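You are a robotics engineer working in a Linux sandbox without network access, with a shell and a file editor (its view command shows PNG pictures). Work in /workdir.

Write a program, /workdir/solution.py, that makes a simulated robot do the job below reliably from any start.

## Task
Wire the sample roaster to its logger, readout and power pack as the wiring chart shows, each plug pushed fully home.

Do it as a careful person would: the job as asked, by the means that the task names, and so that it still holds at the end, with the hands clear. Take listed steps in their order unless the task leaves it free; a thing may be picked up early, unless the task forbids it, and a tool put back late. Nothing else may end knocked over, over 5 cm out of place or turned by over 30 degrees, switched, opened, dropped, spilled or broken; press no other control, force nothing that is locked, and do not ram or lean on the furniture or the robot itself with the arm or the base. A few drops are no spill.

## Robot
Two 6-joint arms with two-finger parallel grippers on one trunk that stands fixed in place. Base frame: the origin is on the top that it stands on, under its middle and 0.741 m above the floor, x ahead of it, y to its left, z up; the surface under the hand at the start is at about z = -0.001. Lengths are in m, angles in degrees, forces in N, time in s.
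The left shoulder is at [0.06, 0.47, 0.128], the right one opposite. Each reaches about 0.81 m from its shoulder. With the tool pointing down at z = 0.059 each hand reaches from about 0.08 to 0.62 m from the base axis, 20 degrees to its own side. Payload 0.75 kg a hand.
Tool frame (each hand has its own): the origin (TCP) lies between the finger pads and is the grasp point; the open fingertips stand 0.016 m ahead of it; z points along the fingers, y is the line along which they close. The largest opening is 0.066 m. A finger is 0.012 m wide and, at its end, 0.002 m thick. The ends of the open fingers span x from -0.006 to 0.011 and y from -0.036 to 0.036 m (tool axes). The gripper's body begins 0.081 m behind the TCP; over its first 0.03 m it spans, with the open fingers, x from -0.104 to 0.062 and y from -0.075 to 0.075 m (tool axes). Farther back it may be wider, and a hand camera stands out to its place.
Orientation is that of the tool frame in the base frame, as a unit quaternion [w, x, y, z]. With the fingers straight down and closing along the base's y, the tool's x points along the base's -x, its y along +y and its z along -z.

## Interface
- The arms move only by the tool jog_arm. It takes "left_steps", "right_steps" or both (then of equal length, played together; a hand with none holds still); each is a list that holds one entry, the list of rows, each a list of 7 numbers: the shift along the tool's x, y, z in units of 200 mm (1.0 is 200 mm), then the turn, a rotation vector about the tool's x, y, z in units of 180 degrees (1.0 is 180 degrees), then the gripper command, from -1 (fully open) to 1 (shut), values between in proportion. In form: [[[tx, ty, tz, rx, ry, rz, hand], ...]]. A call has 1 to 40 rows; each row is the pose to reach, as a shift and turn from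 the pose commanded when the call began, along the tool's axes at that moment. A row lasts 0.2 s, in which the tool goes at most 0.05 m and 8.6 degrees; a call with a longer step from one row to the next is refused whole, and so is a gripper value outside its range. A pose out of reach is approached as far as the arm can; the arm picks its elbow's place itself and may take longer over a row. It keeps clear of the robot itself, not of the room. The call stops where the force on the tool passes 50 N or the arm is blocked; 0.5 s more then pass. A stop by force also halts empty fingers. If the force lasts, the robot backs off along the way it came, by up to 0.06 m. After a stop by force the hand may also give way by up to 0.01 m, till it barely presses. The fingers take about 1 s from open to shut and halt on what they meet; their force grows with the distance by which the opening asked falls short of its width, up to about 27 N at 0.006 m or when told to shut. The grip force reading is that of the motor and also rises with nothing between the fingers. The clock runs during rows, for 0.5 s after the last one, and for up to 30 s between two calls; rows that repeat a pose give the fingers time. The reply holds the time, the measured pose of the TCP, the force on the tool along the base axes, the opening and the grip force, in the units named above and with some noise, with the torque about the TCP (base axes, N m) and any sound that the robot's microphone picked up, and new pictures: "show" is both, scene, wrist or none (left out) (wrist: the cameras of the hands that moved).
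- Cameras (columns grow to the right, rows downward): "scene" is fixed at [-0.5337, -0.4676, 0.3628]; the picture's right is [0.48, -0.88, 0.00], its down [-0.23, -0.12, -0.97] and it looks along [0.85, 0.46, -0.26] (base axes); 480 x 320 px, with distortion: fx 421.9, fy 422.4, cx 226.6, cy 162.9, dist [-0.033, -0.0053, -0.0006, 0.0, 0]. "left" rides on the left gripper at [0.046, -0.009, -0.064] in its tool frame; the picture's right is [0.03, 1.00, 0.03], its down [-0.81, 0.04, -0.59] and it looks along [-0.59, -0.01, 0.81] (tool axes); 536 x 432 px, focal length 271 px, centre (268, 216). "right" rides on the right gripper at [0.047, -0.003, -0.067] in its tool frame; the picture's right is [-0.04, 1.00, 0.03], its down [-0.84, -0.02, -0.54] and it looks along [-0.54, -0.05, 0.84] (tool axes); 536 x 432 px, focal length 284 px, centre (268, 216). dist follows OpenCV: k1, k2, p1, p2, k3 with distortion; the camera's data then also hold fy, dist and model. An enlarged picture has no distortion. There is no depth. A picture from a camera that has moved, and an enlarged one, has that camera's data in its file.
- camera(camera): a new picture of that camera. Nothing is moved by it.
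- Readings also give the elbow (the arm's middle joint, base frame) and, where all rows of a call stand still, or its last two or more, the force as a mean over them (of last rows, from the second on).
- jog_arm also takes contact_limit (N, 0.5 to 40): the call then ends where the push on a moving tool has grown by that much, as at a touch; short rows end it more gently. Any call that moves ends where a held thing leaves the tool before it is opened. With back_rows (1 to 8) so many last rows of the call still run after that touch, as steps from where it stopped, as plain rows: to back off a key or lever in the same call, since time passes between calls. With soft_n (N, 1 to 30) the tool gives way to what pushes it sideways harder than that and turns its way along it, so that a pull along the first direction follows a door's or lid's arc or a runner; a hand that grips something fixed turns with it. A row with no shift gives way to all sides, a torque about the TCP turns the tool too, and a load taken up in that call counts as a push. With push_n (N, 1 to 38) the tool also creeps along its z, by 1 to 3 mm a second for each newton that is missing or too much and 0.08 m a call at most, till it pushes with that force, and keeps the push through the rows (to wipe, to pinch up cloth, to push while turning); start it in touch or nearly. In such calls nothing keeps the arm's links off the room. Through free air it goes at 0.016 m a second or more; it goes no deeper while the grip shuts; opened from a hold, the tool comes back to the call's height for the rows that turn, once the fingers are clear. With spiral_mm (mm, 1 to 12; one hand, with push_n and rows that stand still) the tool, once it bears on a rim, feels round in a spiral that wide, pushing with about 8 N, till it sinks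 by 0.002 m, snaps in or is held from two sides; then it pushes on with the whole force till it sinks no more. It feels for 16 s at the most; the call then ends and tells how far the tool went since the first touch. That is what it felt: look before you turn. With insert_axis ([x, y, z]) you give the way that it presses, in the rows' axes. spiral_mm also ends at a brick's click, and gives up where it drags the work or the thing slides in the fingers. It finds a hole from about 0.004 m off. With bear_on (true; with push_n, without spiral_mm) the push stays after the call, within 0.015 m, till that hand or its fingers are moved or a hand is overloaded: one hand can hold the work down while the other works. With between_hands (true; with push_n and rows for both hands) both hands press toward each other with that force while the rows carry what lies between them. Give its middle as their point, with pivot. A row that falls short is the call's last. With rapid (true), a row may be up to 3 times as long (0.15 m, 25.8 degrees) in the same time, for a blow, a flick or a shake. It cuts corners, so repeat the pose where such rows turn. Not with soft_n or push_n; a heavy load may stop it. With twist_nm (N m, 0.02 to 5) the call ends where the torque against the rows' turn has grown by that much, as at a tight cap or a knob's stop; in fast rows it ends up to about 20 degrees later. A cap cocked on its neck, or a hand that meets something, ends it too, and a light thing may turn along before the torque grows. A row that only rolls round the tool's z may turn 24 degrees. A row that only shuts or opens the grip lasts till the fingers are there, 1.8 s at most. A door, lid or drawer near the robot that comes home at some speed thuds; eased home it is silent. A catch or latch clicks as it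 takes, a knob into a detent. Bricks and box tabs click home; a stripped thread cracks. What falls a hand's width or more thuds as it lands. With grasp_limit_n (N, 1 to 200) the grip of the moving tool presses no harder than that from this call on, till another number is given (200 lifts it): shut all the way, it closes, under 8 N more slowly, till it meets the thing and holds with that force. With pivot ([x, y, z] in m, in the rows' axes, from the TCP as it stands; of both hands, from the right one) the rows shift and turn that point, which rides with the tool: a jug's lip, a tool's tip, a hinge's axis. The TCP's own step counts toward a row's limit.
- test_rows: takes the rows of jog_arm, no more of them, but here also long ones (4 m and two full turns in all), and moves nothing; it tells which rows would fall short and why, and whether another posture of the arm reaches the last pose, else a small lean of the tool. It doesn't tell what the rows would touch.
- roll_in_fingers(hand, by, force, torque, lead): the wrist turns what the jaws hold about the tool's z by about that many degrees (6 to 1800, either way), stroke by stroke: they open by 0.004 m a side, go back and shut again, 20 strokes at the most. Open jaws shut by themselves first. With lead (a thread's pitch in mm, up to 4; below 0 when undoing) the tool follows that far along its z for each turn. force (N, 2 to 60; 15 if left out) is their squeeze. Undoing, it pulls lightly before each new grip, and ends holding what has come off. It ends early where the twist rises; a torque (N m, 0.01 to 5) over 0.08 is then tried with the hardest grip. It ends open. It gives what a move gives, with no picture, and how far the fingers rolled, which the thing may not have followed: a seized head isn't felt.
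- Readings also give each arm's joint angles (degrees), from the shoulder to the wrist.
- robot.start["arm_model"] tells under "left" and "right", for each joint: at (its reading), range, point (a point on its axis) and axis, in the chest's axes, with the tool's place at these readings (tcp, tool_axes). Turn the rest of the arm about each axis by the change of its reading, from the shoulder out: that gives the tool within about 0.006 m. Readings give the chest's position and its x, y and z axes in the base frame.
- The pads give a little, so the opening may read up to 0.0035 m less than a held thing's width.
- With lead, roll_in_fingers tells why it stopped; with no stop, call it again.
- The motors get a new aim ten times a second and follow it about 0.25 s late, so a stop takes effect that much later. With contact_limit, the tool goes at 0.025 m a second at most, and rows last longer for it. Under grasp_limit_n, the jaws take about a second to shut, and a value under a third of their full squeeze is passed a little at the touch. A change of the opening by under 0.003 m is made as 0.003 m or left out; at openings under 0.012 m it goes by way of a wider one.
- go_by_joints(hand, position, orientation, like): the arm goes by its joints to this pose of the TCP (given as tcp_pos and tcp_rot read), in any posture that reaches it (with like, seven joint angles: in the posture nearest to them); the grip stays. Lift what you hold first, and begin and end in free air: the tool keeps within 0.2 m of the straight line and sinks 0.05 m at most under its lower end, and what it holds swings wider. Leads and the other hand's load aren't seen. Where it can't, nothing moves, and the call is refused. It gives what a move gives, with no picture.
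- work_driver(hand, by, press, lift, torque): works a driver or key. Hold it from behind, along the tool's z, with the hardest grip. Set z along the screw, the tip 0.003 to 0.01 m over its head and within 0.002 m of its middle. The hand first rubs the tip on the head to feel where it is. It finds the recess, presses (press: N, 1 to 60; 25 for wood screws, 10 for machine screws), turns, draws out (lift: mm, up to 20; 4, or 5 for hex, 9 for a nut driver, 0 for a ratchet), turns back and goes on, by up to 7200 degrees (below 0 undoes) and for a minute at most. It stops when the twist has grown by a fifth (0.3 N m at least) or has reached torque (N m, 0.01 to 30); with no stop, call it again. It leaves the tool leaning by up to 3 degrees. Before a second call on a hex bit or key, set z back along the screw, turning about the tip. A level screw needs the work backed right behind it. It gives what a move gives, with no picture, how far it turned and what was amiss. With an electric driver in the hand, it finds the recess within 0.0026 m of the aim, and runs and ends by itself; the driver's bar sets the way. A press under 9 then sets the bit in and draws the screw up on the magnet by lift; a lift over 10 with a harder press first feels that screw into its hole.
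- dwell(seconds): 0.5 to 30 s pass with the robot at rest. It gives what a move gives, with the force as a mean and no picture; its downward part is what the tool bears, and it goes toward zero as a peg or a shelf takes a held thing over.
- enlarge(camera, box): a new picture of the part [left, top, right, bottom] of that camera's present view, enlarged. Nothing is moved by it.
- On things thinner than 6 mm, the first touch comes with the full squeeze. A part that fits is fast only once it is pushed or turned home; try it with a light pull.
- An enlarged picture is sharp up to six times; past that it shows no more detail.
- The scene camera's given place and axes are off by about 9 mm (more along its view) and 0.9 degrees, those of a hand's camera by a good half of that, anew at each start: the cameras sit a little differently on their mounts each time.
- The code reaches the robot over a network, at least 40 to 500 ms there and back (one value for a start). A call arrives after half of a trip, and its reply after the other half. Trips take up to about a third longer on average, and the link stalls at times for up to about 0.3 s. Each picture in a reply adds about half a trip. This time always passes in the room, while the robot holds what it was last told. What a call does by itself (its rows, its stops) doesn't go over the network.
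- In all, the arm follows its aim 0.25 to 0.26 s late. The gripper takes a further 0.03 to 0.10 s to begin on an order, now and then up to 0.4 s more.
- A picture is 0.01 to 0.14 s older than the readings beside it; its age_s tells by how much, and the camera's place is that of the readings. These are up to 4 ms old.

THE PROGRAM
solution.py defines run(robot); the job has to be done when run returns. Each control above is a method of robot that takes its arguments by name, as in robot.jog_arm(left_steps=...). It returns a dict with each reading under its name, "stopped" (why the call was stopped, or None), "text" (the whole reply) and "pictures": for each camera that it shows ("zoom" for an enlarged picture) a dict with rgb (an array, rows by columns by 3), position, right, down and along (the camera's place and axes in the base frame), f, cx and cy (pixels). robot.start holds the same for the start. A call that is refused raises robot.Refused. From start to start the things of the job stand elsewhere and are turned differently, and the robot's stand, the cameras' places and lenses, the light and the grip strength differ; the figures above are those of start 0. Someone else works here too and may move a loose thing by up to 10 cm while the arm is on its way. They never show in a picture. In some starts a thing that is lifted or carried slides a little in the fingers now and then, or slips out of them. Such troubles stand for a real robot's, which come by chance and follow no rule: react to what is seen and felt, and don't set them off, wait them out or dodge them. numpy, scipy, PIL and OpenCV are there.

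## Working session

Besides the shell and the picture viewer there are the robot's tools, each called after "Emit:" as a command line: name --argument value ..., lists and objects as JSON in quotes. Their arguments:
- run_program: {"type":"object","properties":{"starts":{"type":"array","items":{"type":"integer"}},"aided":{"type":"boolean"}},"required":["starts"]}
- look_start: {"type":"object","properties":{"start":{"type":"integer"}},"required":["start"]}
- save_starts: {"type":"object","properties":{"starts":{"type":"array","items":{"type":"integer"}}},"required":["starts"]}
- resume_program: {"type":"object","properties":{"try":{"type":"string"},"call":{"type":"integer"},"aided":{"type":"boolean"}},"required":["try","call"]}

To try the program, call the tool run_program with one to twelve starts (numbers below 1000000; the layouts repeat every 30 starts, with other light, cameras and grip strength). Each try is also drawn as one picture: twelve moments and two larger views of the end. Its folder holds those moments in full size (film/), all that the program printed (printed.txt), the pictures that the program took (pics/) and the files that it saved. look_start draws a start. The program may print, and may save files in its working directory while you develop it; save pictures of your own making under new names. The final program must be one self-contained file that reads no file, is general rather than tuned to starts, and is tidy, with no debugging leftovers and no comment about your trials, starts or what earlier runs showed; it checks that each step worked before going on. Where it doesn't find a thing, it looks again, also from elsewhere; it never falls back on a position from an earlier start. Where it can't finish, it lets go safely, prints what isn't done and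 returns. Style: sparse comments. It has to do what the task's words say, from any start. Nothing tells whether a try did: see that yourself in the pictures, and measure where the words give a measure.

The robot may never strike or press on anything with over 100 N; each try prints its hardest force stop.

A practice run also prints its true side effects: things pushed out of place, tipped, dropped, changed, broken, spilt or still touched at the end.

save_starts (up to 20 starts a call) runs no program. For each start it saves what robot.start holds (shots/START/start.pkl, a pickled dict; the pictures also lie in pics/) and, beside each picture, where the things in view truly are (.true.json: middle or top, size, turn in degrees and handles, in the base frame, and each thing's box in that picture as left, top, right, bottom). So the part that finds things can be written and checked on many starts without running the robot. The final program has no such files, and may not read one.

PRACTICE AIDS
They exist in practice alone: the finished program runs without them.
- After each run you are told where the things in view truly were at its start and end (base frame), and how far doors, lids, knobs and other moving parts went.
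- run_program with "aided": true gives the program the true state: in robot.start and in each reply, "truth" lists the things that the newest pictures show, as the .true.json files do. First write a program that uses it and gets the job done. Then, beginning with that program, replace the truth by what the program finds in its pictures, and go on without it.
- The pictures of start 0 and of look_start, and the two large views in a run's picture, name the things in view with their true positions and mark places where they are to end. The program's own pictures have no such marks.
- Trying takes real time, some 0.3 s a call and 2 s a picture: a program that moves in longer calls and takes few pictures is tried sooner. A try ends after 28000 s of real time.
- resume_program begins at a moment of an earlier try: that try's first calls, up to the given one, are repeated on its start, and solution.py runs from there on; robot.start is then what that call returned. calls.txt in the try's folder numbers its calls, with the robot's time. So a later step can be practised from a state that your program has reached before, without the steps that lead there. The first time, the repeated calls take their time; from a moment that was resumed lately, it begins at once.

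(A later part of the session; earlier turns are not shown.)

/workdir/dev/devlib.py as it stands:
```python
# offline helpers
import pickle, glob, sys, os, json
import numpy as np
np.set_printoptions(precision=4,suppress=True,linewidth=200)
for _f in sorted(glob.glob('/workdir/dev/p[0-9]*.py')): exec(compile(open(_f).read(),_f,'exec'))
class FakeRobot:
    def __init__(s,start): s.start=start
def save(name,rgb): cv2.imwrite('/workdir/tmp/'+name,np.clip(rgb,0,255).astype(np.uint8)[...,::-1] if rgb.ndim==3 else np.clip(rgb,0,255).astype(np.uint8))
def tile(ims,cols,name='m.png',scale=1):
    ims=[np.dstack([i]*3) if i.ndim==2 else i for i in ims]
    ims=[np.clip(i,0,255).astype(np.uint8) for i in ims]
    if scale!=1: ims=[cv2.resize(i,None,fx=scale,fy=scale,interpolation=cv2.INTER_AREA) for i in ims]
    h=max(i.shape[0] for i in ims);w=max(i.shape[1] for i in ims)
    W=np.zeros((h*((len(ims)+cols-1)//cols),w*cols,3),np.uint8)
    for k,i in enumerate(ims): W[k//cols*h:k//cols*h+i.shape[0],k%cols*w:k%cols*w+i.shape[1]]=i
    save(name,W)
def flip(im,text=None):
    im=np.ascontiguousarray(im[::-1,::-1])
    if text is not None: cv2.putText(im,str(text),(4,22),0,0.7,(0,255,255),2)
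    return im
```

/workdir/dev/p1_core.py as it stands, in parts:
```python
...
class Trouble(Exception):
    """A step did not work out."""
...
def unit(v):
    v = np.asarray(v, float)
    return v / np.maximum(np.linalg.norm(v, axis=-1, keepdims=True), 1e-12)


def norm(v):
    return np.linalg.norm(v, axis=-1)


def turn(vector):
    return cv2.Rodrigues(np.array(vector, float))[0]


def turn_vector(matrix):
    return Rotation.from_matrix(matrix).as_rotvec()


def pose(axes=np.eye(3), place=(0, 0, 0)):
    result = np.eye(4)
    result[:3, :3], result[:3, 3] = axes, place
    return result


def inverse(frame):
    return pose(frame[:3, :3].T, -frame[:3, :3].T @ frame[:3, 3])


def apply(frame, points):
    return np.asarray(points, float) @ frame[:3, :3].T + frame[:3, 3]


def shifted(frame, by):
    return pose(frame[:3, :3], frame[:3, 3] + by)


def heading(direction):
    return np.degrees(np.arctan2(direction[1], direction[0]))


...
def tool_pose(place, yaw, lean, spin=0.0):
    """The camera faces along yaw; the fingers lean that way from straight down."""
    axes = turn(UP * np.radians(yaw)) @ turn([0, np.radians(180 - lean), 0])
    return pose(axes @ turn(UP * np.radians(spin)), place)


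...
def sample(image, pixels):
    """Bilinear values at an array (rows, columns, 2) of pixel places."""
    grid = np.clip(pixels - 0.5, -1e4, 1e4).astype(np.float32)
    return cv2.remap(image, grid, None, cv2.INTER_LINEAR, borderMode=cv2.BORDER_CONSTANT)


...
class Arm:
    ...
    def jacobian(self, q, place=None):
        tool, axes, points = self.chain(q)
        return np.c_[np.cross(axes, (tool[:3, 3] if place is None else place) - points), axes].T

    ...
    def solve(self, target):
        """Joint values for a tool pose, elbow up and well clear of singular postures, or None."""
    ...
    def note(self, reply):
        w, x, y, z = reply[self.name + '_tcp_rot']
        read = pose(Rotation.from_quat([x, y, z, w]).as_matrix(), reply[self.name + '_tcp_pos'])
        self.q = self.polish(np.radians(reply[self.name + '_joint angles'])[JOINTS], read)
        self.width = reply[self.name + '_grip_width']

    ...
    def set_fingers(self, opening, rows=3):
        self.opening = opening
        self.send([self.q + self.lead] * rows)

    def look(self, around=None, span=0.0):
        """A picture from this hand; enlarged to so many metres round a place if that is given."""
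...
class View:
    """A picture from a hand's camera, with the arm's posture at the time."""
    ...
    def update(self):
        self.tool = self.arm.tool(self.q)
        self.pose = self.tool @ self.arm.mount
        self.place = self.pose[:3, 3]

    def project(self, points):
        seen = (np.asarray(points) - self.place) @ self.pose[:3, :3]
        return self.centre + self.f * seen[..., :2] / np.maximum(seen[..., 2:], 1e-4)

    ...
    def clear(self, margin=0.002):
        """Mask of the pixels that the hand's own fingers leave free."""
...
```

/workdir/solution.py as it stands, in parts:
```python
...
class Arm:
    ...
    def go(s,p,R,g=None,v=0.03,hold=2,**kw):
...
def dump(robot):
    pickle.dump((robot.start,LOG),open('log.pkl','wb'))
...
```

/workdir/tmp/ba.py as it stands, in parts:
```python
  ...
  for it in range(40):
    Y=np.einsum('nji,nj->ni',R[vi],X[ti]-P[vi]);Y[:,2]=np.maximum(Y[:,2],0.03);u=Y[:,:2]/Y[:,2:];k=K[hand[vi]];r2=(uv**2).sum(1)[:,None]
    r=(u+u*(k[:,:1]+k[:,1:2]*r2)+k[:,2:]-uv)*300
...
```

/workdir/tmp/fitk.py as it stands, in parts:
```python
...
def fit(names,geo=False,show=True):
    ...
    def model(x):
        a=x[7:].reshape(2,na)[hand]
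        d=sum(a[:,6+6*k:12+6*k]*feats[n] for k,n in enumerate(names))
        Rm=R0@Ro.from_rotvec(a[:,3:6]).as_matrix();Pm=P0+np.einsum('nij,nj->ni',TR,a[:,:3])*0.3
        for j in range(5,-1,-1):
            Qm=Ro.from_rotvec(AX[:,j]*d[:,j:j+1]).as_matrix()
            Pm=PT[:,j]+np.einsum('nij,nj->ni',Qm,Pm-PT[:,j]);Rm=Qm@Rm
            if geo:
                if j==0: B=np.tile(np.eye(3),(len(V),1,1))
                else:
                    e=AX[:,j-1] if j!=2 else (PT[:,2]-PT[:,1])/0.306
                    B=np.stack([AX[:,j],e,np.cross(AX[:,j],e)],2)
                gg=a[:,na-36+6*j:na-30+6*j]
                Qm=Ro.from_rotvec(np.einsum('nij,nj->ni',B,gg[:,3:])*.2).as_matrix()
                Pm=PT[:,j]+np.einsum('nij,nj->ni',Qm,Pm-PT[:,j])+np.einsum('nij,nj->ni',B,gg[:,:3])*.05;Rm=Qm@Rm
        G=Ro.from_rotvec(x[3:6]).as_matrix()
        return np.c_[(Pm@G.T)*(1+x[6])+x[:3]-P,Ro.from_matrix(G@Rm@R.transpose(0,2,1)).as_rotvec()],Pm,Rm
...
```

```bash
cd /workdir; cat > dev/p2_calib.py <<'EOF'


# ---------------------------------------------------------------- self-calibration

def features(view):
    sift = cv2.SIFT_create(1200, contrastThreshold=0.025, enable_precise_upscale=True)
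    keys, codes = sift.detectAndCompute(cv2.cvtColor(view.rgb, cv2.COLOR_RGB2GRAY), view.clear(0.004))
    if codes is None:
        return np.zeros((0, 2)), np.zeros((0, 128), np.float32)
    flat = (np.array([key.pt for key in keys]) + 0.5 - view.centre) / view.f
    return flat, np.sqrt(codes / np.maximum(codes.sum(1, keepdims=True), 1))


def feature_tracks(views):
    """Lists of (view number, place in its picture), one for each point seen three times or more."""
    found, links = [features(view) for view in views], []
    for i, j in itertools.combinations(range(len(views)), 2):
        if min(len(found[i][0]), len(found[j][0])) < 15:
            continue
        apart = np.sqrt(np.maximum(2 - 2 * found[i][1] @ found[j][1].T, 0))
        best, two = apart.argmin(1), np.partition(apart, 1, axis=1)
        a = np.flatnonzero((two[:, 0] < 0.72 * two[:, 1]) & (apart.argmin(0)[best] == np.arange(len(best))))
        b = best[a]
        ray_a, ray_b = (views[k].rays(views[k].centre + views[k].f * found[k][0][n]) for k, n in ((i, a), (j, b)))
        base = views[j].place - views[i].place
        plausible = np.abs(np.cross(ray_a, ray_b) @ base) < 0.15 * norm(base) + 0.01
        a, b = a[plausible], b[plausible]
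        if len(a) < 12:
            continue
        agree = cv2.findEssentialMat(found[i][0][a], found[j][0][b], np.eye(3), cv2.RANSAC, 0.999, 0.0025)[1]
        if agree is not None and agree.sum() >= 12:
            links += [(apart[m, n], (i, m), (j, n)) for m, n, good in zip(a, b, agree.ravel()) if good]
    groups = {}
    for _, a, b in sorted(links):
        first, second = groups.setdefault(a, dict([a])), groups.setdefault(b, dict([b]))
        if not first.keys() & second.keys():
            first.update(second)
            groups.update((member, first) for member in second.items())
    tracks = {id(group): group for group in groups.values() if len(group) >= 3}
    return [[(i, found[i][0][n]) for i, n in group.items()] for group in tracks.values()]


def calibrate(arms, views):
    """Bundle adjustment of the joints' offsets and the cameras' mounts. Returns the points that fit well."""
    tracks = feature_tracks(views)
    if len(tracks) < 40:
        raise Trouble('too little is in view to calibrate the hands')
    of_view = np.array([i for track in tracks for i, _ in track])
    of_point = np.array([k for k, track in enumerate(tracks) for _ in track])
    flat = np.array([place for track in tracks for _, place in track])
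    count, size = len(tracks), 24 + 6 * len(views)

    def per_point(values):
        total = np.zeros((count,) + values.shape[1:])
        np.add.at(total, of_point, values)
        return total

    poses = np.array([view.pose for view in views])[of_view]
    rays = unit(np.einsum('nij,nj->ni', poses[:, :3, :3], np.c_[flat, np.ones(len(flat))]))
    across = np.eye(3) - 0.995 * rays[:, :, None] * rays[:, None, :]
    pulls = across @ (poses[:, :3, 3] + 0.35 * rays)[:, :, None]
    points = np.linalg.solve(per_point(across), per_point(pulls))[:, :, 0]
    spread = np.r_[np.tile([0.02] * 3 + [0.05] * 3 + [0.005] * 3 + [0.007] * 3, 2),
                   np.tile([0.00012] * 3 + [0.0003] * 3, len(views))]
    values = np.zeros(size)
    for k, arm in enumerate(arms):
        values[12 * k:12 * k + 12] = np.r_[arm.offset, (arm.mount - arm.given_mount)[:3, 3],
                                           turn_vector(arm.mount[:3, :3] @ arm.given_mount[:3, :3].T)]
    for step in range(26):
        motion, poses = np.zeros((len(views), 6, size)), []
        for i, view in enumerate(views):
            first, own = 12 * arms.index(view.arm), slice(24 + 6 * i, 30 + 6 * i)
            motion[i, :, first:first + 6] = view.arm.jacobian(view.q + view.arm.offset, view.place)
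            motion[i, :, first + 6:first + 12] = np.kron(np.eye(2), view.tool[:3, :3])
            motion[i, :, own] = np.eye(6)
            poses.append(pose(turn(values[own][3:]) @ view.pose[:3, :3], view.place + values[own][:3]))
        poses, motion = np.array(poses)[of_view], motion.reshape(-1, size)
        arrow = points[of_point] - poses[:, :3, 3]
        seen = np.einsum('nji,nj->ni', poses[:, :3, :3], arrow)
        depth = np.maximum(seen[:, 2:], 0.03)
        miss = (seen[:, :2] / depth - flat) * 300
        weight = 1 / (0.4 * np.sqrt(1 + (norm(miss) / max(0.5, 25 * 0.72 ** step)) ** 2))
        lens = np.concatenate([np.tile(np.eye(2), (len(flat), 1, 1)), -(seen[:, :2] / depth)[:, :, None]], 2)
        by_point = lens @ poses[:, :3, :3].transpose(0, 2, 1) * (300 * weight / depth[:, 0])[:, None, None]
        by_view = np.concatenate([-by_point, np.cross(by_point, arrow[:, None])], 2)
        pull = (miss * weight[:, None])[:, :, None]
        view_normal, view_pull = np.zeros((len(views), 6, len(views), 6)), np.zeros((len(views), 6))
        for i in range(len(views)):
            rows = by_view[of_view == i].reshape(-1, 6)
            view_normal[i, :, i], view_pull[i] = rows.T @ rows, rows.T @ pull[of_view == i].ravel()
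        coupling = np.zeros((count, len(views), 6, 3))
        coupling[of_point, of_view] = by_view.transpose(0, 2, 1) @ by_point
        coupling = coupling.reshape(count, -1, 3)
        looseness = np.linalg.inv(per_point(by_point.transpose(0, 2, 1) @ by_point) + np.eye(3) * 1e4 * 0.7 ** step)
        point_pull = per_point(by_point.transpose(0, 2, 1) @ pull)
        carried = coupling @ looseness
        normal = view_normal.reshape(len(motion), -1) - np.tensordot(carried, coupling, ((0, 2), (0, 2)))
        # A view that was taken off its read pose lets go of it.
        stray = np.r_[np.zeros(24), np.repeat(((values / spread)[24:].reshape(-1, 6) ** 2).sum(1), 6)]
        prior = 1 / spread ** 2 / (1 + stray / 20)
        change = -np.linalg.solve(motion.T @ normal @ motion + np.diag(prior),
                                  motion.T @ (view_pull.ravel() - (carried @ point_pull).sum(0)[:, 0]) + prior * values)
        values += change
        points -= (looseness @ (point_pull + ((motion @ change) @ coupling)[:, :, None]))[:, :, 0]
        for arm, own in zip(arms, values[:24].reshape(2, 12)):
            arm.offset = own[:6].copy()
            arm.mount = pose(turn(own[9:]) @ arm.given_mount[:3, :3], arm.given_mount[:3, 3] + own[6:9])
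        for view in views:
            view.update()
    if np.median(norm(miss)) > 0.8:
        raise Trouble('the pictures do not agree with each other')
    sure = (per_point((norm(miss) < 0.8) * 1.0) >= 3) & (np.trace(looseness, axis1=1, axis2=2) < 0.004 ** 2)
    log('calibrate', len(views), count, np.median(norm(miss)), (norm(miss) < 0.8).mean(), sure.sum(), 'stray', np.sqrt(stray[24::6]).round(1))
    for own in values[:24].reshape(2, 12): log('  ', np.degrees(own[:6]).round(2), (own[6:9] * 1000).round(1), np.degrees(own[9:]).round(2))
    return points[sure]


def best_plane(points, tolerance, upright=False):
    """A frame in the plane that holds most points (x away from the robot, y to the left), and those points."""
    if len(points) < 15:
        raise Trouble('the chart or the instruments are not in view')
    keep = [1, 1, 0] if upright else [1, 1, 1]
    a, b, c = points[np.random.default_rng(0).integers(len(points), size=(3, 400))]
    normals = unit(np.cross(b - a, UP if upright else c - a))
    near = (np.abs(normals @ points.T - (normals * a).sum(1)[:, None]) < tolerance) & (np.abs(normals[:, :1]) > 0.5)
    inside = near[near.sum(1).argmax()]
    if inside.sum() < 12:
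        raise Trouble('the chart or the instruments are not in view')
    for _ in range(3):
        middle = points[inside].mean(0)
        offsets = (points[inside] - middle) * keep
        normal = np.linalg.eigh(offsets.T @ offsets + np.diag(1e3 * (1 - np.array(keep))))[1][:, 0]
        inside = np.abs((points - middle) @ normal) < tolerance
    normal = normal * np.sign(normal[0])
    left = unit(np.cross(UP, normal))
    return pose(np.c_[normal, left, np.cross(normal, left)], middle * keep), points[inside]


def chart_and_fronts(points):
    chart = best_plane(points[points[:, 2] > 0.09], 0.003)
    ahead = apply(inverse(chart[0]), points)[:, 0] < -0.03
    return chart, best_plane(points[ahead & (points[:, 2] < 0.06)], 0.0025, upright=True)


def watch_pose(arm, target, yaw, dip, distance, drop=0.0):
    """A tool pose whose camera sees target from that way, drop degrees below the picture's middle."""
    along = arm.mount[:3, 2]
    tool = tool_pose((0, 0, 0), yaw, 90 - dip + drop - np.degrees(np.arctan2(-along[0], along[2])))
    ray = turn(UP * np.radians(yaw)) @ [np.cos(np.radians(dip)), 0, -np.sin(np.radians(dip))]
    return shifted(tool, target - distance * ray - apply(tool, arm.mount[:3, 3]))
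EOF
cat > dev/p0_dev.py <<'EOF'
import pickle, time, numpy as np
np.set_printoptions(precision=4, suppress=True, linewidth=200)
_T0 = time.time()
LOGFILE = 'log.txt'
def log(*a):
    if LOGFILE is None: print(*a); return
    with open(LOGFILE, 'a') as f: print('[%4.0f]' % (time.time() - _T0), *a, file=f)
def pack(v):
    return dict(arm=v.arm.name, width=v.width, png=cv2.imencode('.png', v.rgb)[1], f=v.f, centre=v.centre, q=v.q)
def unpack(d, arms):
    v = View.__new__(View); v.arm = [a for a in arms if a.name == d['arm']][0]
    v.width, v.f, v.centre, v.q = d['width'], d['f'], d['centre'], d['q']; v.rgb = cv2.imdecode(d['png'], 1); v.update(); return v
def keep(tag, views=(), **data):
    if LOGFILE is None: return
    with open('data.pkl', 'ab') as f: pickle.dump((tag, [pack(v) for v in views], data), f)
EOF
cat >> dev/devlib.py <<'EOF'
LOGFILE=None
def load(run,calibrated=True):
    if not os.path.isdir(str(run)): run=sorted(glob.glob(f'/workdir/runs/*_start{run}'))[-1]
    R=[]
    with open(run+'/data.pkl','rb') as f:
        while True:
            try: R.append(pickle.load(f))
            except EOFError: break
    st=R[0][2]['start']; arms=[Arm(FakeRobot(st),n) for n in('left','right')]
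    for t,v,d in R:
        if t=='cal' and calibrated:
            for a,(o,m) in zip(arms,d['cal']): a.offset,a.mount=o,m
    return arms,[(t,[unpack(x,arms) for x in v],d) for t,v,d in R]
EOF
cat > build.sh <<'EOF'
#!/bin/bash
cd /workdir; cat dev/p[0-9]*.py $@ > solution.py; python3 -m py_compile solution.py
EOF
chmod +x build.sh
cat > dev/main_survey.py <<'EOF'


FIRST = {'right': [(0.25, -0.20, 0.24, 0, 35, 0), (0.27, -0.05, 0.20, -20, 20, 0), (0.30, -0.05, 0.14, -25, 55, -30),
                   (0.29, -0.20, 0.20, -15, 65, -80), (0.24, -0.20, 0.12, 15, 50, 0), (0.28, -0.29, 0.15, 25, 35, 20)],
         'left': [(0.26, 0.12, 0.24, -20, 35, 0), (0.25, 0.02, 0.22, -10, 20, 0), (0.30, 0.06, 0.15, -5, 60, 70),
                  (0.22, 0.08, 0.12, -30, 55, 0), (0.28, 0.18, 0.13, -20, 45, 0), (0.29, 0.21, 0.20, -50, 40, -30)]}
def park(arm): arm.go(tool_pose((0.24, arm.side * 0.36, 0.2), -arm.side * 20, -5))
def run(robot):
    keep('start', start=robot.start)
    arms = left, right = [Arm(robot, n) for n in ('left', 'right')]
    views = []; table = []
    park(left)
    for arm in (right, left):
        for s in FIRST[arm.name]:
            T = tool_pose(s[:3], *s[3:]); arm.go(T); views.append(arm.look()); log(arm.name, (arm.tool() - T)[:3, 3] * 1000, np.degrees(arm.lead))
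        for x, y in ((0.22, 0.06), (0.33, 0.2), (0.15, 0.2), (0.25, 0.34)):
            arm.go(tool_pose((x, arm.side * y, 0.25), 0, -18)); table.append(arm.look())
        park(arm)
    keep('first', views); keep('table', table)
    points = calibrate(arms, views + table)
    (chart, cp), (fr, fp) = chart_and_fronts(points)
    mid = np.mean(np.percentile(apply(inverse(fr), cp)[:, 1], [2, 98]))
    yaw = heading(fr[:3, 0]); log(yaw, apply(fr, [0, mid, 0]))
    near = []
    for arm, ys in ((right, (-0.24, -0.16, -0.06, 0.04, 0.14, 0.24)), (left, (0.42, 0.34, 0.26, 0.16))):
        for k, y in enumerate(ys):
            target = apply(fr, [0, mid + y, 0.03])
            for dy, drop in itertools.product((0, -15 * arm.side, 15 * arm.side, -30 * arm.side, 30 * arm.side), (18, 0)):
                T = watch_pose(arm, target, yaw + dy, 28, 0.17, drop)
                if arm.solve(T) is not None:
                    arm.go(T); near.append(arm.look()); log(arm.name, y, dy, drop, (arm.tool() - T)[:3, 3] * 1000, np.degrees(arm.q).round()); break
        fing = []
        arm.go(watch_pose(arm, apply(chart, [0, 0.05 * arm.side, 0]), yaw - 25 * (arm.side > 0), 10, 0.26))
        for w in (0.066, 0.04, 0.016):
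            arm.set_fingers(w); fing.append(arm.look())
        keep('fingers', fing)
        arm.opening = WIDE
        park(arm)
    keep('near', near)
    points = calibrate(arms, views + table + near)
    keep('cal', cal=[(a.offset, a.mount) for a in arms], points=points)
EOF
cat > tmp/t1.py <<'EOF'
import sys; sys.path.insert(0,'dev')
from devlib import *
exec(open('dev/main_survey.py').read())
st,LOG=pickle.load(open('runs/006_start2/log.pkl','rb'))
arms=[Arm(FakeRobot(st),n) for n in('left','right')]
for a in arms:
    for s in FIRST[a.name]+[(0.24,a.side*.36,.2,-a.side*20,-5)]+[(x,a.side*y,.25,0,-18) for x,y in((0.22, 0.06), (0.33, 0.2), (0.15, 0.2), (0.25, 0.34))]:
        q=a.solve(tool_pose(s[:3],*s[3:])); print(s,None if q is None else np.degrees(q).round())
V=[]
for n,p,R,o in LOG[::4]:
    if n in o['pictures']:
        a=arms[n=='right'];a.note(o);V.append(View(a,o['pictures'][n]))
t=time.time();P=calibrate(arms,V);print(time.time()-t)
(c,cp),(f,fp)=chart_and_fronts(P);print(c,len(cp),f,len(fp))
EOF
python3 tmp/t1.py
```

```text
(0.26, 0.12, 0.24, -20, 35, 0) [ 73.  -6. 102. -30.  65.  62.]
(0.25, 0.02, 0.22, -10, 20, 0) [ 74.  19.  68. -18.  84.  65.]
(0.3, 0.06, 0.15, -5, 60, 70) [ 80.  16. 104. -69.  64.  41.]
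(0.22, 0.08, 0.12, -30, 55, 0) [ 87.   3. 126. -77.  45. 113.]
(0.28, 0.18, 0.13, -20, 45, 0) [ 70. -10. 133. -57.  40.  90.]
(0.29, 0.21, 0.2, -50, 40, -30) [ 48. -25. 129.   3.  36.  26.]
(0.24, 0.36, 0.2, -20, -5) [ 31. -25. 120.   1.  90.  10.]
(0.22, 0.06, 0.25, 0, -18) [ 62.  23.  56.  17. 109.  66.]
(0.33, 0.2, 0.25, 0, -18) [ 39.  14.  69.  12. 110.  42.]
(0.15, 0.2, 0.25, 0, -18) [ 61.  -9.  98.  16. 100.  62.]
(0.25, 0.34, 0.25, 0, -18) [ 27. -14. 103.   9. 107.  29.]
(0.25, -0.2, 0.24, 0, 35, 0) [ 74. -15. 110. -35.  76.  80.]
(0.27, -0.05, 0.2, -20, 20, 0) [ 72.  22.  68. -20.  91.  91.]
(0.3, -0.05, 0.14, -25, 55, -30) [ 79.  33.  75. -52.  91.  83.]
(0.29, -0.2, 0.2, -15, 65, -80) [ 80.  -0. 119. -66.  82.  38.]
(0.24, -0.2, 0.12, 15, 50, 0) [ 82. -12. 140. -66.  51. 111.]
(0.28, -0.29, 0.15, 25, 35, 20) [ 49. -32. 141. -21.  40.  56.]
(0.24, -0.36, 0.2, 20, -5) [ 31. -25. 120.   1.  90.  10.]
(0.22, -0.06, 0.25, 0, -18) [ 62.  23.  56.  17. 109.  66.]
(0.33, -0.2, 0.25, 0, -18) [ 39.  14.  69.  12. 110.  42.]
(0.15, -0.2, 0.25, 0, -18) [ 61.  -9.  98.  16. 100.  62.]
(0.25, -0.34, 0.25, 0, -18) [ 27. -14. 103.   9. 107.  29.]
calibrate 23 966 0.19983919242076933 0.8202225258637517 814 stray [6.3 2.3 1.3 1.3 1.6 1.6 1.6 1.9 2.1 1.5 0.7 1.8 0.6 1.  1.4 1.2 1.1 1.  2.  1.4 0.7 0.7 0.7]
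   [ 0.04 -0.5   0.45  1.61 -0.34  0.84] [ 4.1  2.8 -5.5] [ 0.03 -0.   -0.03]
   [-1.46 -0.38 -0.07  2.34  3.68  2.23] [-2.7  1.3  3.9] [ 0.02 -0.25  0.04]
3.6014723777770996
[[ 0.8669  0.0469  0.4962  0.5356]
 [-0.0407  0.9989 -0.0233 -0.1231]
 [-0.4968 -0.      0.8679  0.1572]
 [ 0.      0.      0.      1.    ]] 713 [[ 0.9989  0.0472  0.      0.4088]
 [-0.0472  0.9989  0.     -0.0094]
 [-0.     -0.      1.      0.    ]
 [ 0.      0.      0.      1.    ]] 32
```

```bash
cd /workdir; ./build.sh dev/main_survey.py
```

```text
(no output)
```

Emit:
run_program --starts '[30,1,2,11,14,19]' --aided true

```text
start 30: the program ran to its end; ended at 130 s after 79 calls; force stops 0; side effects: none; picture: runs/008_start30/film.png
truly, at the start (base frame, m): red lead middle [0.218, -0.026, 0.001]; red plug middle [0.307, 0.184, 0.005], turned -7.0 degrees; red plug middle [0.159, -0.241, 0.005], turned -179.0 degrees; yellow lead middle [0.155, -0.104, 0.003]; yellow plug middle [0.138, 0.117, 0.005], turned 21.0 degrees; yellow plug middle [0.129, -0.333, 0.005], turned 171.0 degrees; green lead middle [0.284, -0.067, 0.003]; green plug middle [0.376, 0.093, 0.005], turned -48.0 degrees; green plug middle [0.305, -0.235, 0.005], turned -143.0 degrees; blue lead middle [0.247, -0.197, 0.001]; blue plug middle [0.258, -0.044, 0.005], turned -19.0 degrees; blue plug middle [0.204, -0.357, 0.005], turned 148.0 degrees; white lead middle [0.146, -0.126, 0.003]; white plug middle [0.223, 0.056, 0.005], turned -38.0 degrees; white plug middle [0.087, -0.317, 0.005], turned 151.0 degrees; wiring chart middle [0.513, -0.207, 0.165], turned -105.0 degrees
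truly, at the end (base frame, m): red lead middle [0.218, -0.026, 0.001]; red plug middle [0.307, 0.184, 0.005], turned -7.0 degrees; red plug middle [0.159, -0.241, 0.005], turned -179.0 degrees; yellow lead middle [0.155, -0.104, 0.003]; yellow plug middle [0.138, 0.117, 0.005], turned 21.0 degrees; yellow plug middle [0.129, -0.333, 0.005], turned 171.0 degrees; green lead middle [0.284, -0.067, 0.003]; green plug middle [0.376, 0.093, 0.005], turned -48.0 degrees; green plug middle [0.305, -0.235, 0.005], turned -143.0 degrees; blue lead middle [0.247, -0.197, 0.001]; blue plug middle [0.258, -0.044, 0.005], turned -19.0 degrees; blue plug middle [0.204, -0.357, 0.005], turned 148.0 degrees; white lead middle [0.146, -0.126, 0.003]; white plug middle [0.223, 0.056, 0.005], turned -38.0 degrees; white plug middle [0.087, -0.317, 0.005], turned 151.0 degrees; wiring chart middle [0.513, -0.207, 0.165], turned -105.0 degrees

start 1: the program ran to its end; ended at 120 s after 79 calls; force stops 0; side effects: none; picture: runs/008_start1/film.png
truly, at the start (base frame, m): red lead middle [0.313, 0.046, 0.002]; red plug middle [0.313, 0.279, 0.004], turned 17.0 degrees; red plug middle [0.317, -0.186, 0.005], turned -175.0 degrees; yellow lead middle [0.289, -0.049, -0.001]; yellow plug middle [0.224, 0.177, 0.003], turned 16.0 degrees; yellow plug middle [0.353, -0.274, 0.003], turned -164.0 degrees; green lead middle [0.314, 0.106, -0.001]; green plug middle [0.375, 0.271, 0.003], turned -47.0 degrees; green plug middle [0.352, -0.077, 0.003], turned -156.0 degrees; blue lead middle [0.463, -0.114, -0.001]; blue plug middle [0.455, 0.056, 0.003], turned -7.0 degrees; blue plug middle [0.438, -0.273, 0.003], turned 146.0 degrees; white lead middle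 [0.255, -0.109, -0.001]; white plug middle [0.219, 0.09, 0.003], turned -3.0 degrees; white plug middle [0.3, -0.304, 0.003], turned -160.0 degrees; wiring chart middle [0.655, -0.067, 0.154], turned -85.0 degrees
truly, at the end (base frame, m): red lead middle [0.313, 0.046, 0.002]; red plug middle [0.313, 0.279, 0.004], turned 17.0 degrees; red plug middle [0.317, -0.186, 0.005], turned -175.0 degrees; yellow lead middle [0.289, -0.049, -0.001]; yellow plug middle [0.224, 0.177, 0.003], turned 16.0 degrees; yellow plug middle [0.353, -0.274, 0.003], turned -164.0 degrees; green lead middle [0.314, 0.106, -0.001]; green plug middle [0.352, -0.077, 0.003], turned -156.0 degrees; blue lead middle [0.463, -0.114, -0.001]; blue plug middle [0.438, -0.273, 0.003], turned 146.0 degrees; white lead middle [0.255, -0.109, -0.001]; white plug middle [0.219, 0.09, 0.003], turned -3.0 degrees; white plug middle [0.3, -0.304, 0.003], turned -160.0 degrees; tube cap middle [0.307, 0.457, 0.004], turned -125.0 degrees; tube cap middle [0.213, 0.534, 0.004], turned -61.0 degrees; tube cap middle [0.388, 0.484, 0.004], turned -138.0 degrees

start 2: the program ran to its end; ended at 99 s after 79 calls; force stops 0; side effects: none; picture: runs/008_start2/film.png
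truly, at the start (base frame, m): red lead middle [0.299, 0.044, -0.001]; red plug middle [0.28, 0.275, 0.002], turned 18.0 degrees; red plug middle [0.256, -0.155, 0.003], turned 121.0 degrees; yellow lead middle [0.173, -0.04, -0.001]; yellow plug middle [0.161, 0.186, 0.002], turned 7.0 degrees; yellow plug middle [0.067, -0.217, 0.002], turned 102.0 degrees; green lead middle [0.345, 0.01, -0.001]; green plug middle [0.356, 0.204, 0.002], turned -3.0 degrees; green plug middle [0.344, -0.184, 0.002], turned -177.0 degrees; blue lead middle [0.322, -0.129, -0.001]; blue plug middle [0.318, 0.042, 0.003], turned -4.0 degrees; blue plug middle [0.364, -0.293, 0.003], turned -156.0 degrees; white lead middle [0.339, -0.039, 0.0]; white plug middle [0.332, 0.147, 0.002], turned 0.0 degrees; white plug middle [0.387, -0.216, 0.002], turned 164.0 degrees; wiring chart middle [0.582, -0.11, 0.16], turned -92.0 degrees
truly, at the end (base frame, m): red lead middle [0.299, 0.044, -0.001]; red plug middle [0.28, 0.275, 0.002], turned 18.0 degrees; red plug middle [0.256, -0.155, 0.003], turned 121.0 degrees; yellow lead middle [0.173, -0.04, -0.001]; yellow plug middle [0.161, 0.186, 0.002], turned 7.0 degrees; yellow plug middle [0.067, -0.217, 0.002], turned 102.0 degrees; green lead middle [0.345, 0.01, -0.001]; green plug middle [0.356, 0.204, 0.002], turned -3.0 degrees; green plug middle [0.344, -0.184, 0.002], turned -177.0 degrees; blue lead middle [0.322, -0.129, -0.001]; blue plug middle [0.318, 0.042, 0.003], turned -4.0 degrees; blue plug middle [0.364, -0.293, 0.003], turned -156.0 degrees; white lead middle [0.339, -0.039, 0.0]; white plug middle [0.332, 0.147, 0.002], turned 0.0 degrees; white plug middle [0.387, -0.216, 0.002], turned 164.0 degrees; tube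 cap middle [0.26, 0.382, 0.003], turned -57.0 degrees

start 11: the program ran to its end; ended at 99 s after 79 calls; force stops 0; side effects: none; picture: runs/008_start11/film.png
truly, at the start (base frame, m): red lead middle [0.251, -0.042, -0.005]; red plug middle [0.351, 0.13, -0.002], turned -71.0 degrees; red plug middle [0.267, -0.267, -0.002], turned -172.0 degrees; yellow lead middle [0.267, -0.16, -0.006]; yellow plug middle [0.334, 0.065, -0.002], turned -17.0 degrees; yellow plug middle [0.199, -0.383, -0.002], turned 163.0 degrees; green lead middle [0.35, -0.109, -0.005]; green plug middle [0.379, 0.08, -0.002], turned 2.0 degrees; green plug middle [0.295, -0.295, -0.002], turned 162.0 degrees; blue lead middle [0.331, -0.202, -0.005]; blue plug middle [0.399, -0.046, -0.002], turned -30.0 degrees; blue plug middle [0.267, -0.357, -0.002], turned 128.0 degrees; white lead middle [0.209, -0.137, -0.006]; white plug middle [0.191, 0.061, -0.002], turned 7.0 degrees; wiring chart middle [0.546, -0.299, 0.143], turned -103.0 degrees; tube cap middle [0.308, 0.303, -0.001], turned -70.0 degrees
truly, at the end (base frame, m): red lead middle [0.251, -0.042, -0.005]; red plug middle [0.351, 0.13, -0.002], turned -71.0 degrees; red plug middle [0.267, -0.267, -0.002], turned -172.0 degrees; yellow lead middle [0.267, -0.16, -0.006]; yellow plug middle [0.334, 0.065, -0.002], turned -17.0 degrees; yellow plug middle [0.199, -0.383, -0.002], turned 163.0 degrees; green lead middle [0.35, -0.109, -0.005]; green plug middle [0.379, 0.08, -0.002], turned 2.0 degrees; green plug middle [0.295, -0.295, -0.002], turned 162.0 degrees; blue lead middle [0.331, -0.202, -0.005]; blue plug middle [0.399, -0.046, -0.002], turned -30.0 degrees; blue plug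 middle [0.267, -0.357, -0.002], turned 128.0 degrees; white lead middle [0.209, -0.137, -0.006]; white plug middle [0.185, -0.332, -0.002], turned 169.0 degrees; wiring chart middle [0.546, -0.299, 0.143], turned -103.0 degrees

start 14: the program ran to its end; ended at 104 s after 79 calls; force stops 0; side effects: none; picture: runs/008_start14/film.png
truly, at the start (base frame, m): red lead middle [0.268, -0.137, 0.002]; red plug middle [0.331, 0.085, 0.006], turned -14.0 degrees; red plug middle [0.221, -0.362, 0.006], turned 180.0 degrees; yellow lead middle [0.196, -0.027, 0.002]; yellow plug middle [0.217, 0.185, 0.006], turned 20.0 degrees; yellow plug middle [0.093, -0.219, 0.006], turned 174.0 degrees; green lead middle [0.367, -0.017, 0.002]; green plug middle [0.41, 0.172, 0.006], turned -13.0 degrees; green plug middle [0.323, -0.208, 0.006], turned 167.0 degrees; blue lead middle [0.36, -0.124, 0.004]; blue plug middle [0.343, 0.047, 0.006], turned 2.0 degrees; blue plug middle [0.359, -0.294, 0.006], turned 169.0 degrees; white lead middle [0.267, -0.026, 0.003]; white plug middle [0.329, 0.159, 0.006], turned -33.0 degrees; white plug middle [0.268, -0.226, 0.007], turned -175.0 degrees; wiring chart middle [0.564, -0.194, 0.166], turned -101.0 degrees
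truly, at the end (base frame, m): red lead middle [0.268, -0.137, 0.002]; red plug middle [0.331, 0.085, 0.006], turned -14.0 degrees; red plug middle [0.221, -0.362, 0.006], turned 180.0 degrees; yellow lead middle [0.196, -0.027, 0.002]; yellow plug middle [0.217, 0.185, 0.006], turned 20.0 degrees; yellow plug middle [0.093, -0.219, 0.006], turned 174.0 degrees; green lead middle [0.367, -0.017, 0.002]; green plug middle [0.41, 0.172, 0.006], turned -13.0 degrees; green plug middle [0.323, -0.208, 0.006], turned 167.0 degrees; blue lead middle [0.36, -0.124, 0.004]; blue plug middle [0.343, 0.047, 0.006], turned 2.0 degrees; blue plug middle [0.359, -0.294, 0.006], turned 169.0 degrees; white lead middle [0.267, -0.026, 0.003]; white plug middle [0.329, 0.159, 0.006], turned -33.0 degrees; white plug middle [0.268, -0.226, 0.007], turned -175.0 degrees; tube cap middle [0.297, 0.371, 0.007], turned -89.0 degrees

start 19: the program ran to its end; ended at 116 s after 79 calls; force stops 0; side effects: none; picture: runs/008_start19/film.png
truly, at the start (base frame, m): red lead middle [0.272, 0.048, -0.003]; red plug middle [0.347, 0.267, 0.001], turned -28.0 degrees; red plug middle [0.223, -0.18, 0.001], turned 171.0 degrees; yellow lead middle [0.307, -0.108, -0.002]; yellow plug middle [0.354, 0.119, 0.001], turned -3.0 degrees; yellow plug middle [0.251, -0.335, 0.001], turned 168.0 degrees; green lead middle [0.313, -0.071, -0.003]; green plug middle [0.319, 0.122, 0.001], turned -6.0 degrees; green plug middle [0.3, -0.265, 0.001], turned 170.0 degrees; blue lead middle [0.331, -0.197, -0.001]; blue plug middle [0.292, -0.033, 0.002], turned 17.0 degrees; blue plug middle [0.335, -0.357, 0.001], turned 164.0 degrees; white lead middle [0.153,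 -0.027, -0.003]; white plug middle [0.21, -0.218, 0.001], turned -153.0 degrees; wiring chart middle [0.582, -0.2, 0.157], turned -96.0 degrees; tube cap middle [0.312, 0.346, 0.002], turned -97.0 degrees
truly, at the end (base frame, m): red lead middle [0.272, 0.048, -0.003]; red plug middle [0.347, 0.267, 0.001], turned -28.0 degrees; red plug middle [0.223, -0.18, 0.001], turned 171.0 degrees; yellow lead middle [0.307, -0.108, -0.002]; yellow plug middle [0.354, 0.119, 0.001], turned -3.0 degrees; yellow plug middle [0.251, -0.335, 0.001], turned 168.0 degrees; green lead middle [0.313, -0.071, -0.003]; green plug middle [0.319, 0.122, 0.001], turned -6.0 degrees; green plug middle [0.3, -0.265, 0.001], turned 170.0 degrees; blue lead middle [0.331, -0.197, -0.001]; blue plug middle [0.292, -0.033, 0.002], turned 17.0 degrees; blue plug middle [0.335, -0.357, 0.001], turned 164.0 degrees; white lead middle [0.153, -0.027, -0.003]; white plug middle [0.075, 0.154, 0.001], turned 42.0 degrees; white plug middle [0.21, -0.218, 0.001], turned -153.0 degrees; tube cap middle [0.208, 0.37, 0.002], turned -100.0 degrees
```

```bash
cd /workdir; cat runs/008_start30/log.txt | cut -c1-260; for s in 1 2 11 14 19; do grep -A2 calibrate runs/008_start$s/log.txt | cut -c1-100; done
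```

```text
[   4] right [ 0.9 -1.   1. ] [ 0.2545 -0.5457  0.3854 -0.1665 -0.0835  0.3204]
[   6] right [ 0.6  1.8 -3.4] [-0.1945  0.3315 -0.1549  0.1882 -0.0499  0.3834]
[   8] right [ 0.3  0.4 -1.8] [ 0.1918  0.4794  0.5207 -0.1614 -0.3495 -0.3744]
[  10] right [-0.4 -1.5 -0.5] [ 0.1933 -0.5614  0.3522 -0.1889 -0.1874 -0.3631]
[  13] right [-0.5 -0.1  2.9] [-0.2318 -0.4291  0.3462  0.0598 -0.1532  0.296 ]
[  15] right [-1.1  0.2  0.2] [-0.2592 -0.5498  0.3225  0.1611 -0.1306 -0.3248]
[  27] left [ 2.7  1.5 -5.1] [ 0.3495  0.473  -0.4593 -0.2426 -0.1165  0.4167]
[  29] left [-2.1 -1.6 -1.4] [ 0.1207  0.5315 -0.3629  0.1787  0.0866  0.1719]
[  31] left [-1.8 -3.3  1.2] [-0.2867 -0.7311  0.6251 -0.1926 -0.2481 -0.295 ]
[  34] left [2.9 1.2 2.4] [ 0.3203 -0.5306  0.4371 -0.1152 -0.1122  0.4263]
[  36] left [-3.6 -0.2  1.1] [-0.353  -0.4449  0.2818  0.1783 -0.1084 -0.5116]
[  38] left [-0.8  0.9 -2.8] [-0.1312 -0.6195  0.2608 -0.1409 -0.0561  0.0522]
[  50] calibrate 20 603 0.19472842174278115 0.8243346007604563 483 stray [   0.8    0.4    1.7    1.     0.7    1.6    1.8  223.     1.1    1.7    0.7    1.5    1.1    1.2    0.6 2771.7  633.2    0.2    0.2    0. ]
[  50]    [-0.65  0.06  0.14  2.84  0.21  0.47] [-0.4  2.7  0.2] [ 0.07 -0.23 -0.02]
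[  50]    [-1.03  0.25 -0.05  1.25  2.16 -2.65] [ 8.8 -5.  -5.2] [-0.02  0.26 -0.02]
[  50] -15.773891161214298 [ 0.3523 -0.1385  0.    ]
[  54] right -0.24 0 18 [-0.9481 -0.6469 -1.2764] [ 81. -26. 155. -54.  66. 126.]
[  55] right -0.16 0 18 [ 0.0399  0.3086 -0.2199] [ 79.  -9. 140. -55.  64. 127.]
[  57] right -0.06 0 18 [-2.3432  1.0563 -1.2242] [ 78.   7. 120. -54.  66. 123.]
[  58] right 0.04 0 18 [-2.214   1.6821 -2.5496] [ 78.  24.  95. -52.  71. 116.]
[  60] right 0.14 0 18 [-1.2351 -1.9159 -2.7152] [ 77.  42.  63. -50.  79. 105.]
[  62] right 0.24 15 18 [1.4369 1.0038 0.8656] [ 76.  56.  35. -48.  76.  84.]
[  73] left 0.42 0 18 [-2.205  -3.4601 -2.7555] [ 38.  -7. 138. -84.  16.  95.]
[  75] left 0.34 0 18 [ 2.3928  1.7317 -2.8355] [ 52.  -0. 130. -76.  27.  97.]
[  76] left 0.26 0 18 [-3.8757  1.1478 -1.1631] [ 64.   8. 120. -71.  36.  99.]
[  78] left 0.16 0 18 [ 4.5511  2.8128 -2.1457] [ 72.  21. 101. -63.  45.  95.]
[  91] calibrate 30 1234 0.2059447627473014 0.7987824942415268 980 stray [  0.8   0.5   2.5   1.8   1.2   2.8   1.4   3.    2.2   2.1   1.4   3.3   1.2   1.    0.3   1.6 576.    0.6   0.2   0.1   1.5   0.3   1.4   1.5   0.9   1.8   1.6   0.7   2.1   1.5]
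[  91]    [-0.61  0.09  0.07  2.83  0.27  0.43] [-0.1  3.2  0.3] [ 0.1  -0.26 -0.03]
[  91]    [-0.96  0.21 -0.06  1.28  2.21 -2.64] [ 8.6 -5.3 -5.3] [-0.11  0.25 -0.02]
[  45] calibrate 20 784 0.1807799622645117 0.8846361185983828 684 stray [   2.1    1.8    1.9    1.5
[  45]    [ 1.33  0.16 -0.12 -3.05  0.44 -1.03] [ 4.5  1.9 -0.1] [-0.04 -0.02  0.01]
[  45]    [ 0.58 -0.04  0.12 -1.96  1.56 -1.01] [-2.5  1.6 -7.6] [ 0.11 -0.21 -0.03]
--
[  84] calibrate 30 1257 0.19449879549272836 0.8343558282208589 1050 stray [   1.8    2.     2.8    
    1.5    1.7]
[  84]    [ 1.32  0.16 -0.09 -3.03  0.43 -1.01] [4.7 2.  0.1] [-0.02 -0.06  0.01]
[  40] calibrate 20 791 0.23521884598681933 0.7434079954635667 584 stray [   1.3    2.9    0.6    2.
[  40]    [-0.01 -0.32  0.42  1.62 -0.38  0.93] [ 4.5  3.5 -5.4] [ 0.09  0.02 -0.04]
[  40]    [-1.42 -0.2  -0.12  2.3   3.62  2.37] [-2.6  1.5  4.8] [ 0.09 -0.24  0.04]
--
[  74] calibrate 30 1547 0.21899865434868965 0.8012188796680498 1291 stray [   2.9    3.2    3.3    
    1.8    2.2]
[  74]    [ 0.01 -0.45  0.49  1.59 -0.33  0.96] [ 4.1  2.  -5.5] [ 0.05  0.03 -0.03]
[  40] calibrate 20 611 0.18703821986932784 0.8966745843230404 534 stray [   1.2    1.7    0.9    2.
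[  40]    [ 0.99  0.21  0.44 -3.59  1.18  0.44] [ 0.1 -5.8  3.5] [-0.51  0.41  0.03]
[  40]    [-0.12 -0.12  0.21  1.3   0.25 -3.95] [3.3 0.1 1.8] [-0.37  0.14 -0.07]
--
[  73] calibrate 30 1250 0.207830637843648 0.8289050600778474 1029 stray [   2.7    2.     2.3    6.
    1.4    2.5]
[  73]    [ 1.01  0.22  0.43 -3.58  1.25  0.48] [ 0.3 -6.5  4.5] [-0.51  0.3   0.03]
[  42] calibrate 20 734 0.17638453953975372 0.9140767824497258 670 stray [   1.7    1.6    1.2    3.
[  42]    [-0.54 -0.07 -0.01  2.36 -0.69  0.  ] [ 1.1 -1.   4.1] [-0.25 -0.37  0.01]
[  42]    [ 1.    0.08  0.24 -3.78 -0.22  3.76] [6.5 1.8 2.5] [-0.11  0.31  0.07]
--
[  76] calibrate 30 1397 0.19879900855513863 0.8354990718263602 1181 stray [1.6 1.3 2.5 4.5 2.7 1.6 
[  76]    [-0.56 -0.1   0.03  2.37 -0.7  -0.  ] [ 1. -1.  4.] [-0.25 -0.36  0.01]
[  76]    [ 0.98  0.09  0.2  -3.79 -0.21  3.76] [6.8 2.1 2.7] [-0.06  0.27  0.07]
[  45] calibrate 20 766 0.20229459295744376 0.8613610798650169 660 stray [   0.7    0.7    0.3    1.
[  45]    [ 1.05  0.38 -0.51 -2.91 -0.12  3.04] [-0.6  3.8  2.1] [-0.38 -0.17 -0.08]
[  45]    [-0.69 -0.06 -0.33  1.81  0.38  2.74] [ 1.4  3.2 -4.4] [ 0.22 -0.16  0.04]
--
[  82] calibrate 30 1358 0.2168377517071194 0.8387694060675117 1155 stray [   1.1    1.1    1.2    1
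    2.     2. ]
[  82]    [ 1.07  0.29 -0.44 -2.91 -0.12  3.07] [-0.6  3.5  2.3] [-0.42 -0.19 -0.08]
```

```bash
cd /workdir; sed -i 's|prior = 1 / spread \*\* 2 / (1 + stray / 20)|prior = 1 / spread ** 2 / (1 + stray / 20 * (step > 15))|' dev/p2_calib.py; cat > tmp/t2.py <<'EOF'
import sys; sys.path.insert(0,'dev')
from devlib import *
ims=[];tb=[]
for s in (30,1,2,11,14,19):
    arms,R=load(s);D={t:(v,d) for t,v,d in R}
    (c,cp),(f,fp)=chart_and_fronts(D['cal'][1]['points'])
    mid=np.mean(np.percentile(apply(inverse(f),cp)[:,1],[2,98]))
    L=apply(inverse(f),fp);L[:,1]-=mid
    print(s,heading(f[:3,0]),heading(c[:3,0]),[ (int(((L[:,1]>a)&(L[:,1]<a+.07)).sum()),round(float(np.median(L[(L[:,1]>a)&(L[:,1]<a+.07),0]))*1000,1)) for a in np.arange(-.28,.42,.07)])
    y,z=np.meshgrid(mid+np.arange(.48,-.32,-.0005),np.arange(.075,-.015,-.0005))
    P=apply(f,np.dstack([0*y,y,z]));acc=0;W=1e-9
    for v in D['near'][0]:
        px=v.project(P);w=sample(v.clear(0.003).astype(np.float32),px)*(0.17/norm(P-v.place))**12
        acc=acc+sample(v.rgb,px)*w[...,None];W=W+w
    ims.append(acc/W[...,None]);tb+=[flip(D['table'][0][k].rgb,s) for k in(1,)]
tile(ims,1);tile(tb,3,'m2.png')
EOF
python3 tmp/t2.py 2>/dev/null
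```

```text
30 -15.829253719515505 -15.400472383942924 [(0, nan), (16, 0.9), (35, 0.7), (14, 0.1), (60, -0.5), (37, -0.9), (21, -1.4), (24, 0.8), (87, 0.4), (26, -0.0)]
1 4.146399405401327 4.790962417501167 [(31, 0.5), (8, 0.4), (79, -0.1), (17, -0.2), (25, -0.4), (34, -0.5), (21, -0.6), (2, -0.3), (16, 1.0), (13, 0.8)]
2 -2.655640569879337 -2.5740041772556546 [(27, 0.4), (20, 0.1), (64, 0.1), (16, -0.2), (27, -0.4), (25, -0.7), (24, -0.9), (11, 0.3), (96, 0.2), (48, 0.0)]
11 -13.941016075351781 -12.845864046320537 [(0, nan), (6, 1.0), (38, 0.8), (12, 0.1), (69, -0.4), (37, -0.7), (18, -1.2), (22, 0.7), (142, 0.3), (64, -0.3)]
14 -10.421644828334873 -10.842362920052675 [(0, nan), (31, -0.0), (63, -0.1), (22, 0.1), (49, 0.0), (23, -0.1), (24, -0.1), (18, 0.1), (91, 0.0), (40, -0.1)]
19 -6.532505421873797 -6.26637719203104 [(2, 1.0), (3, 0.4), (58, 0.4), (1, -0.2), (47, -0.3), (53, -0.5), (20, -0.7), (0, nan), (101, 0.2), (71, 0.0)]
```

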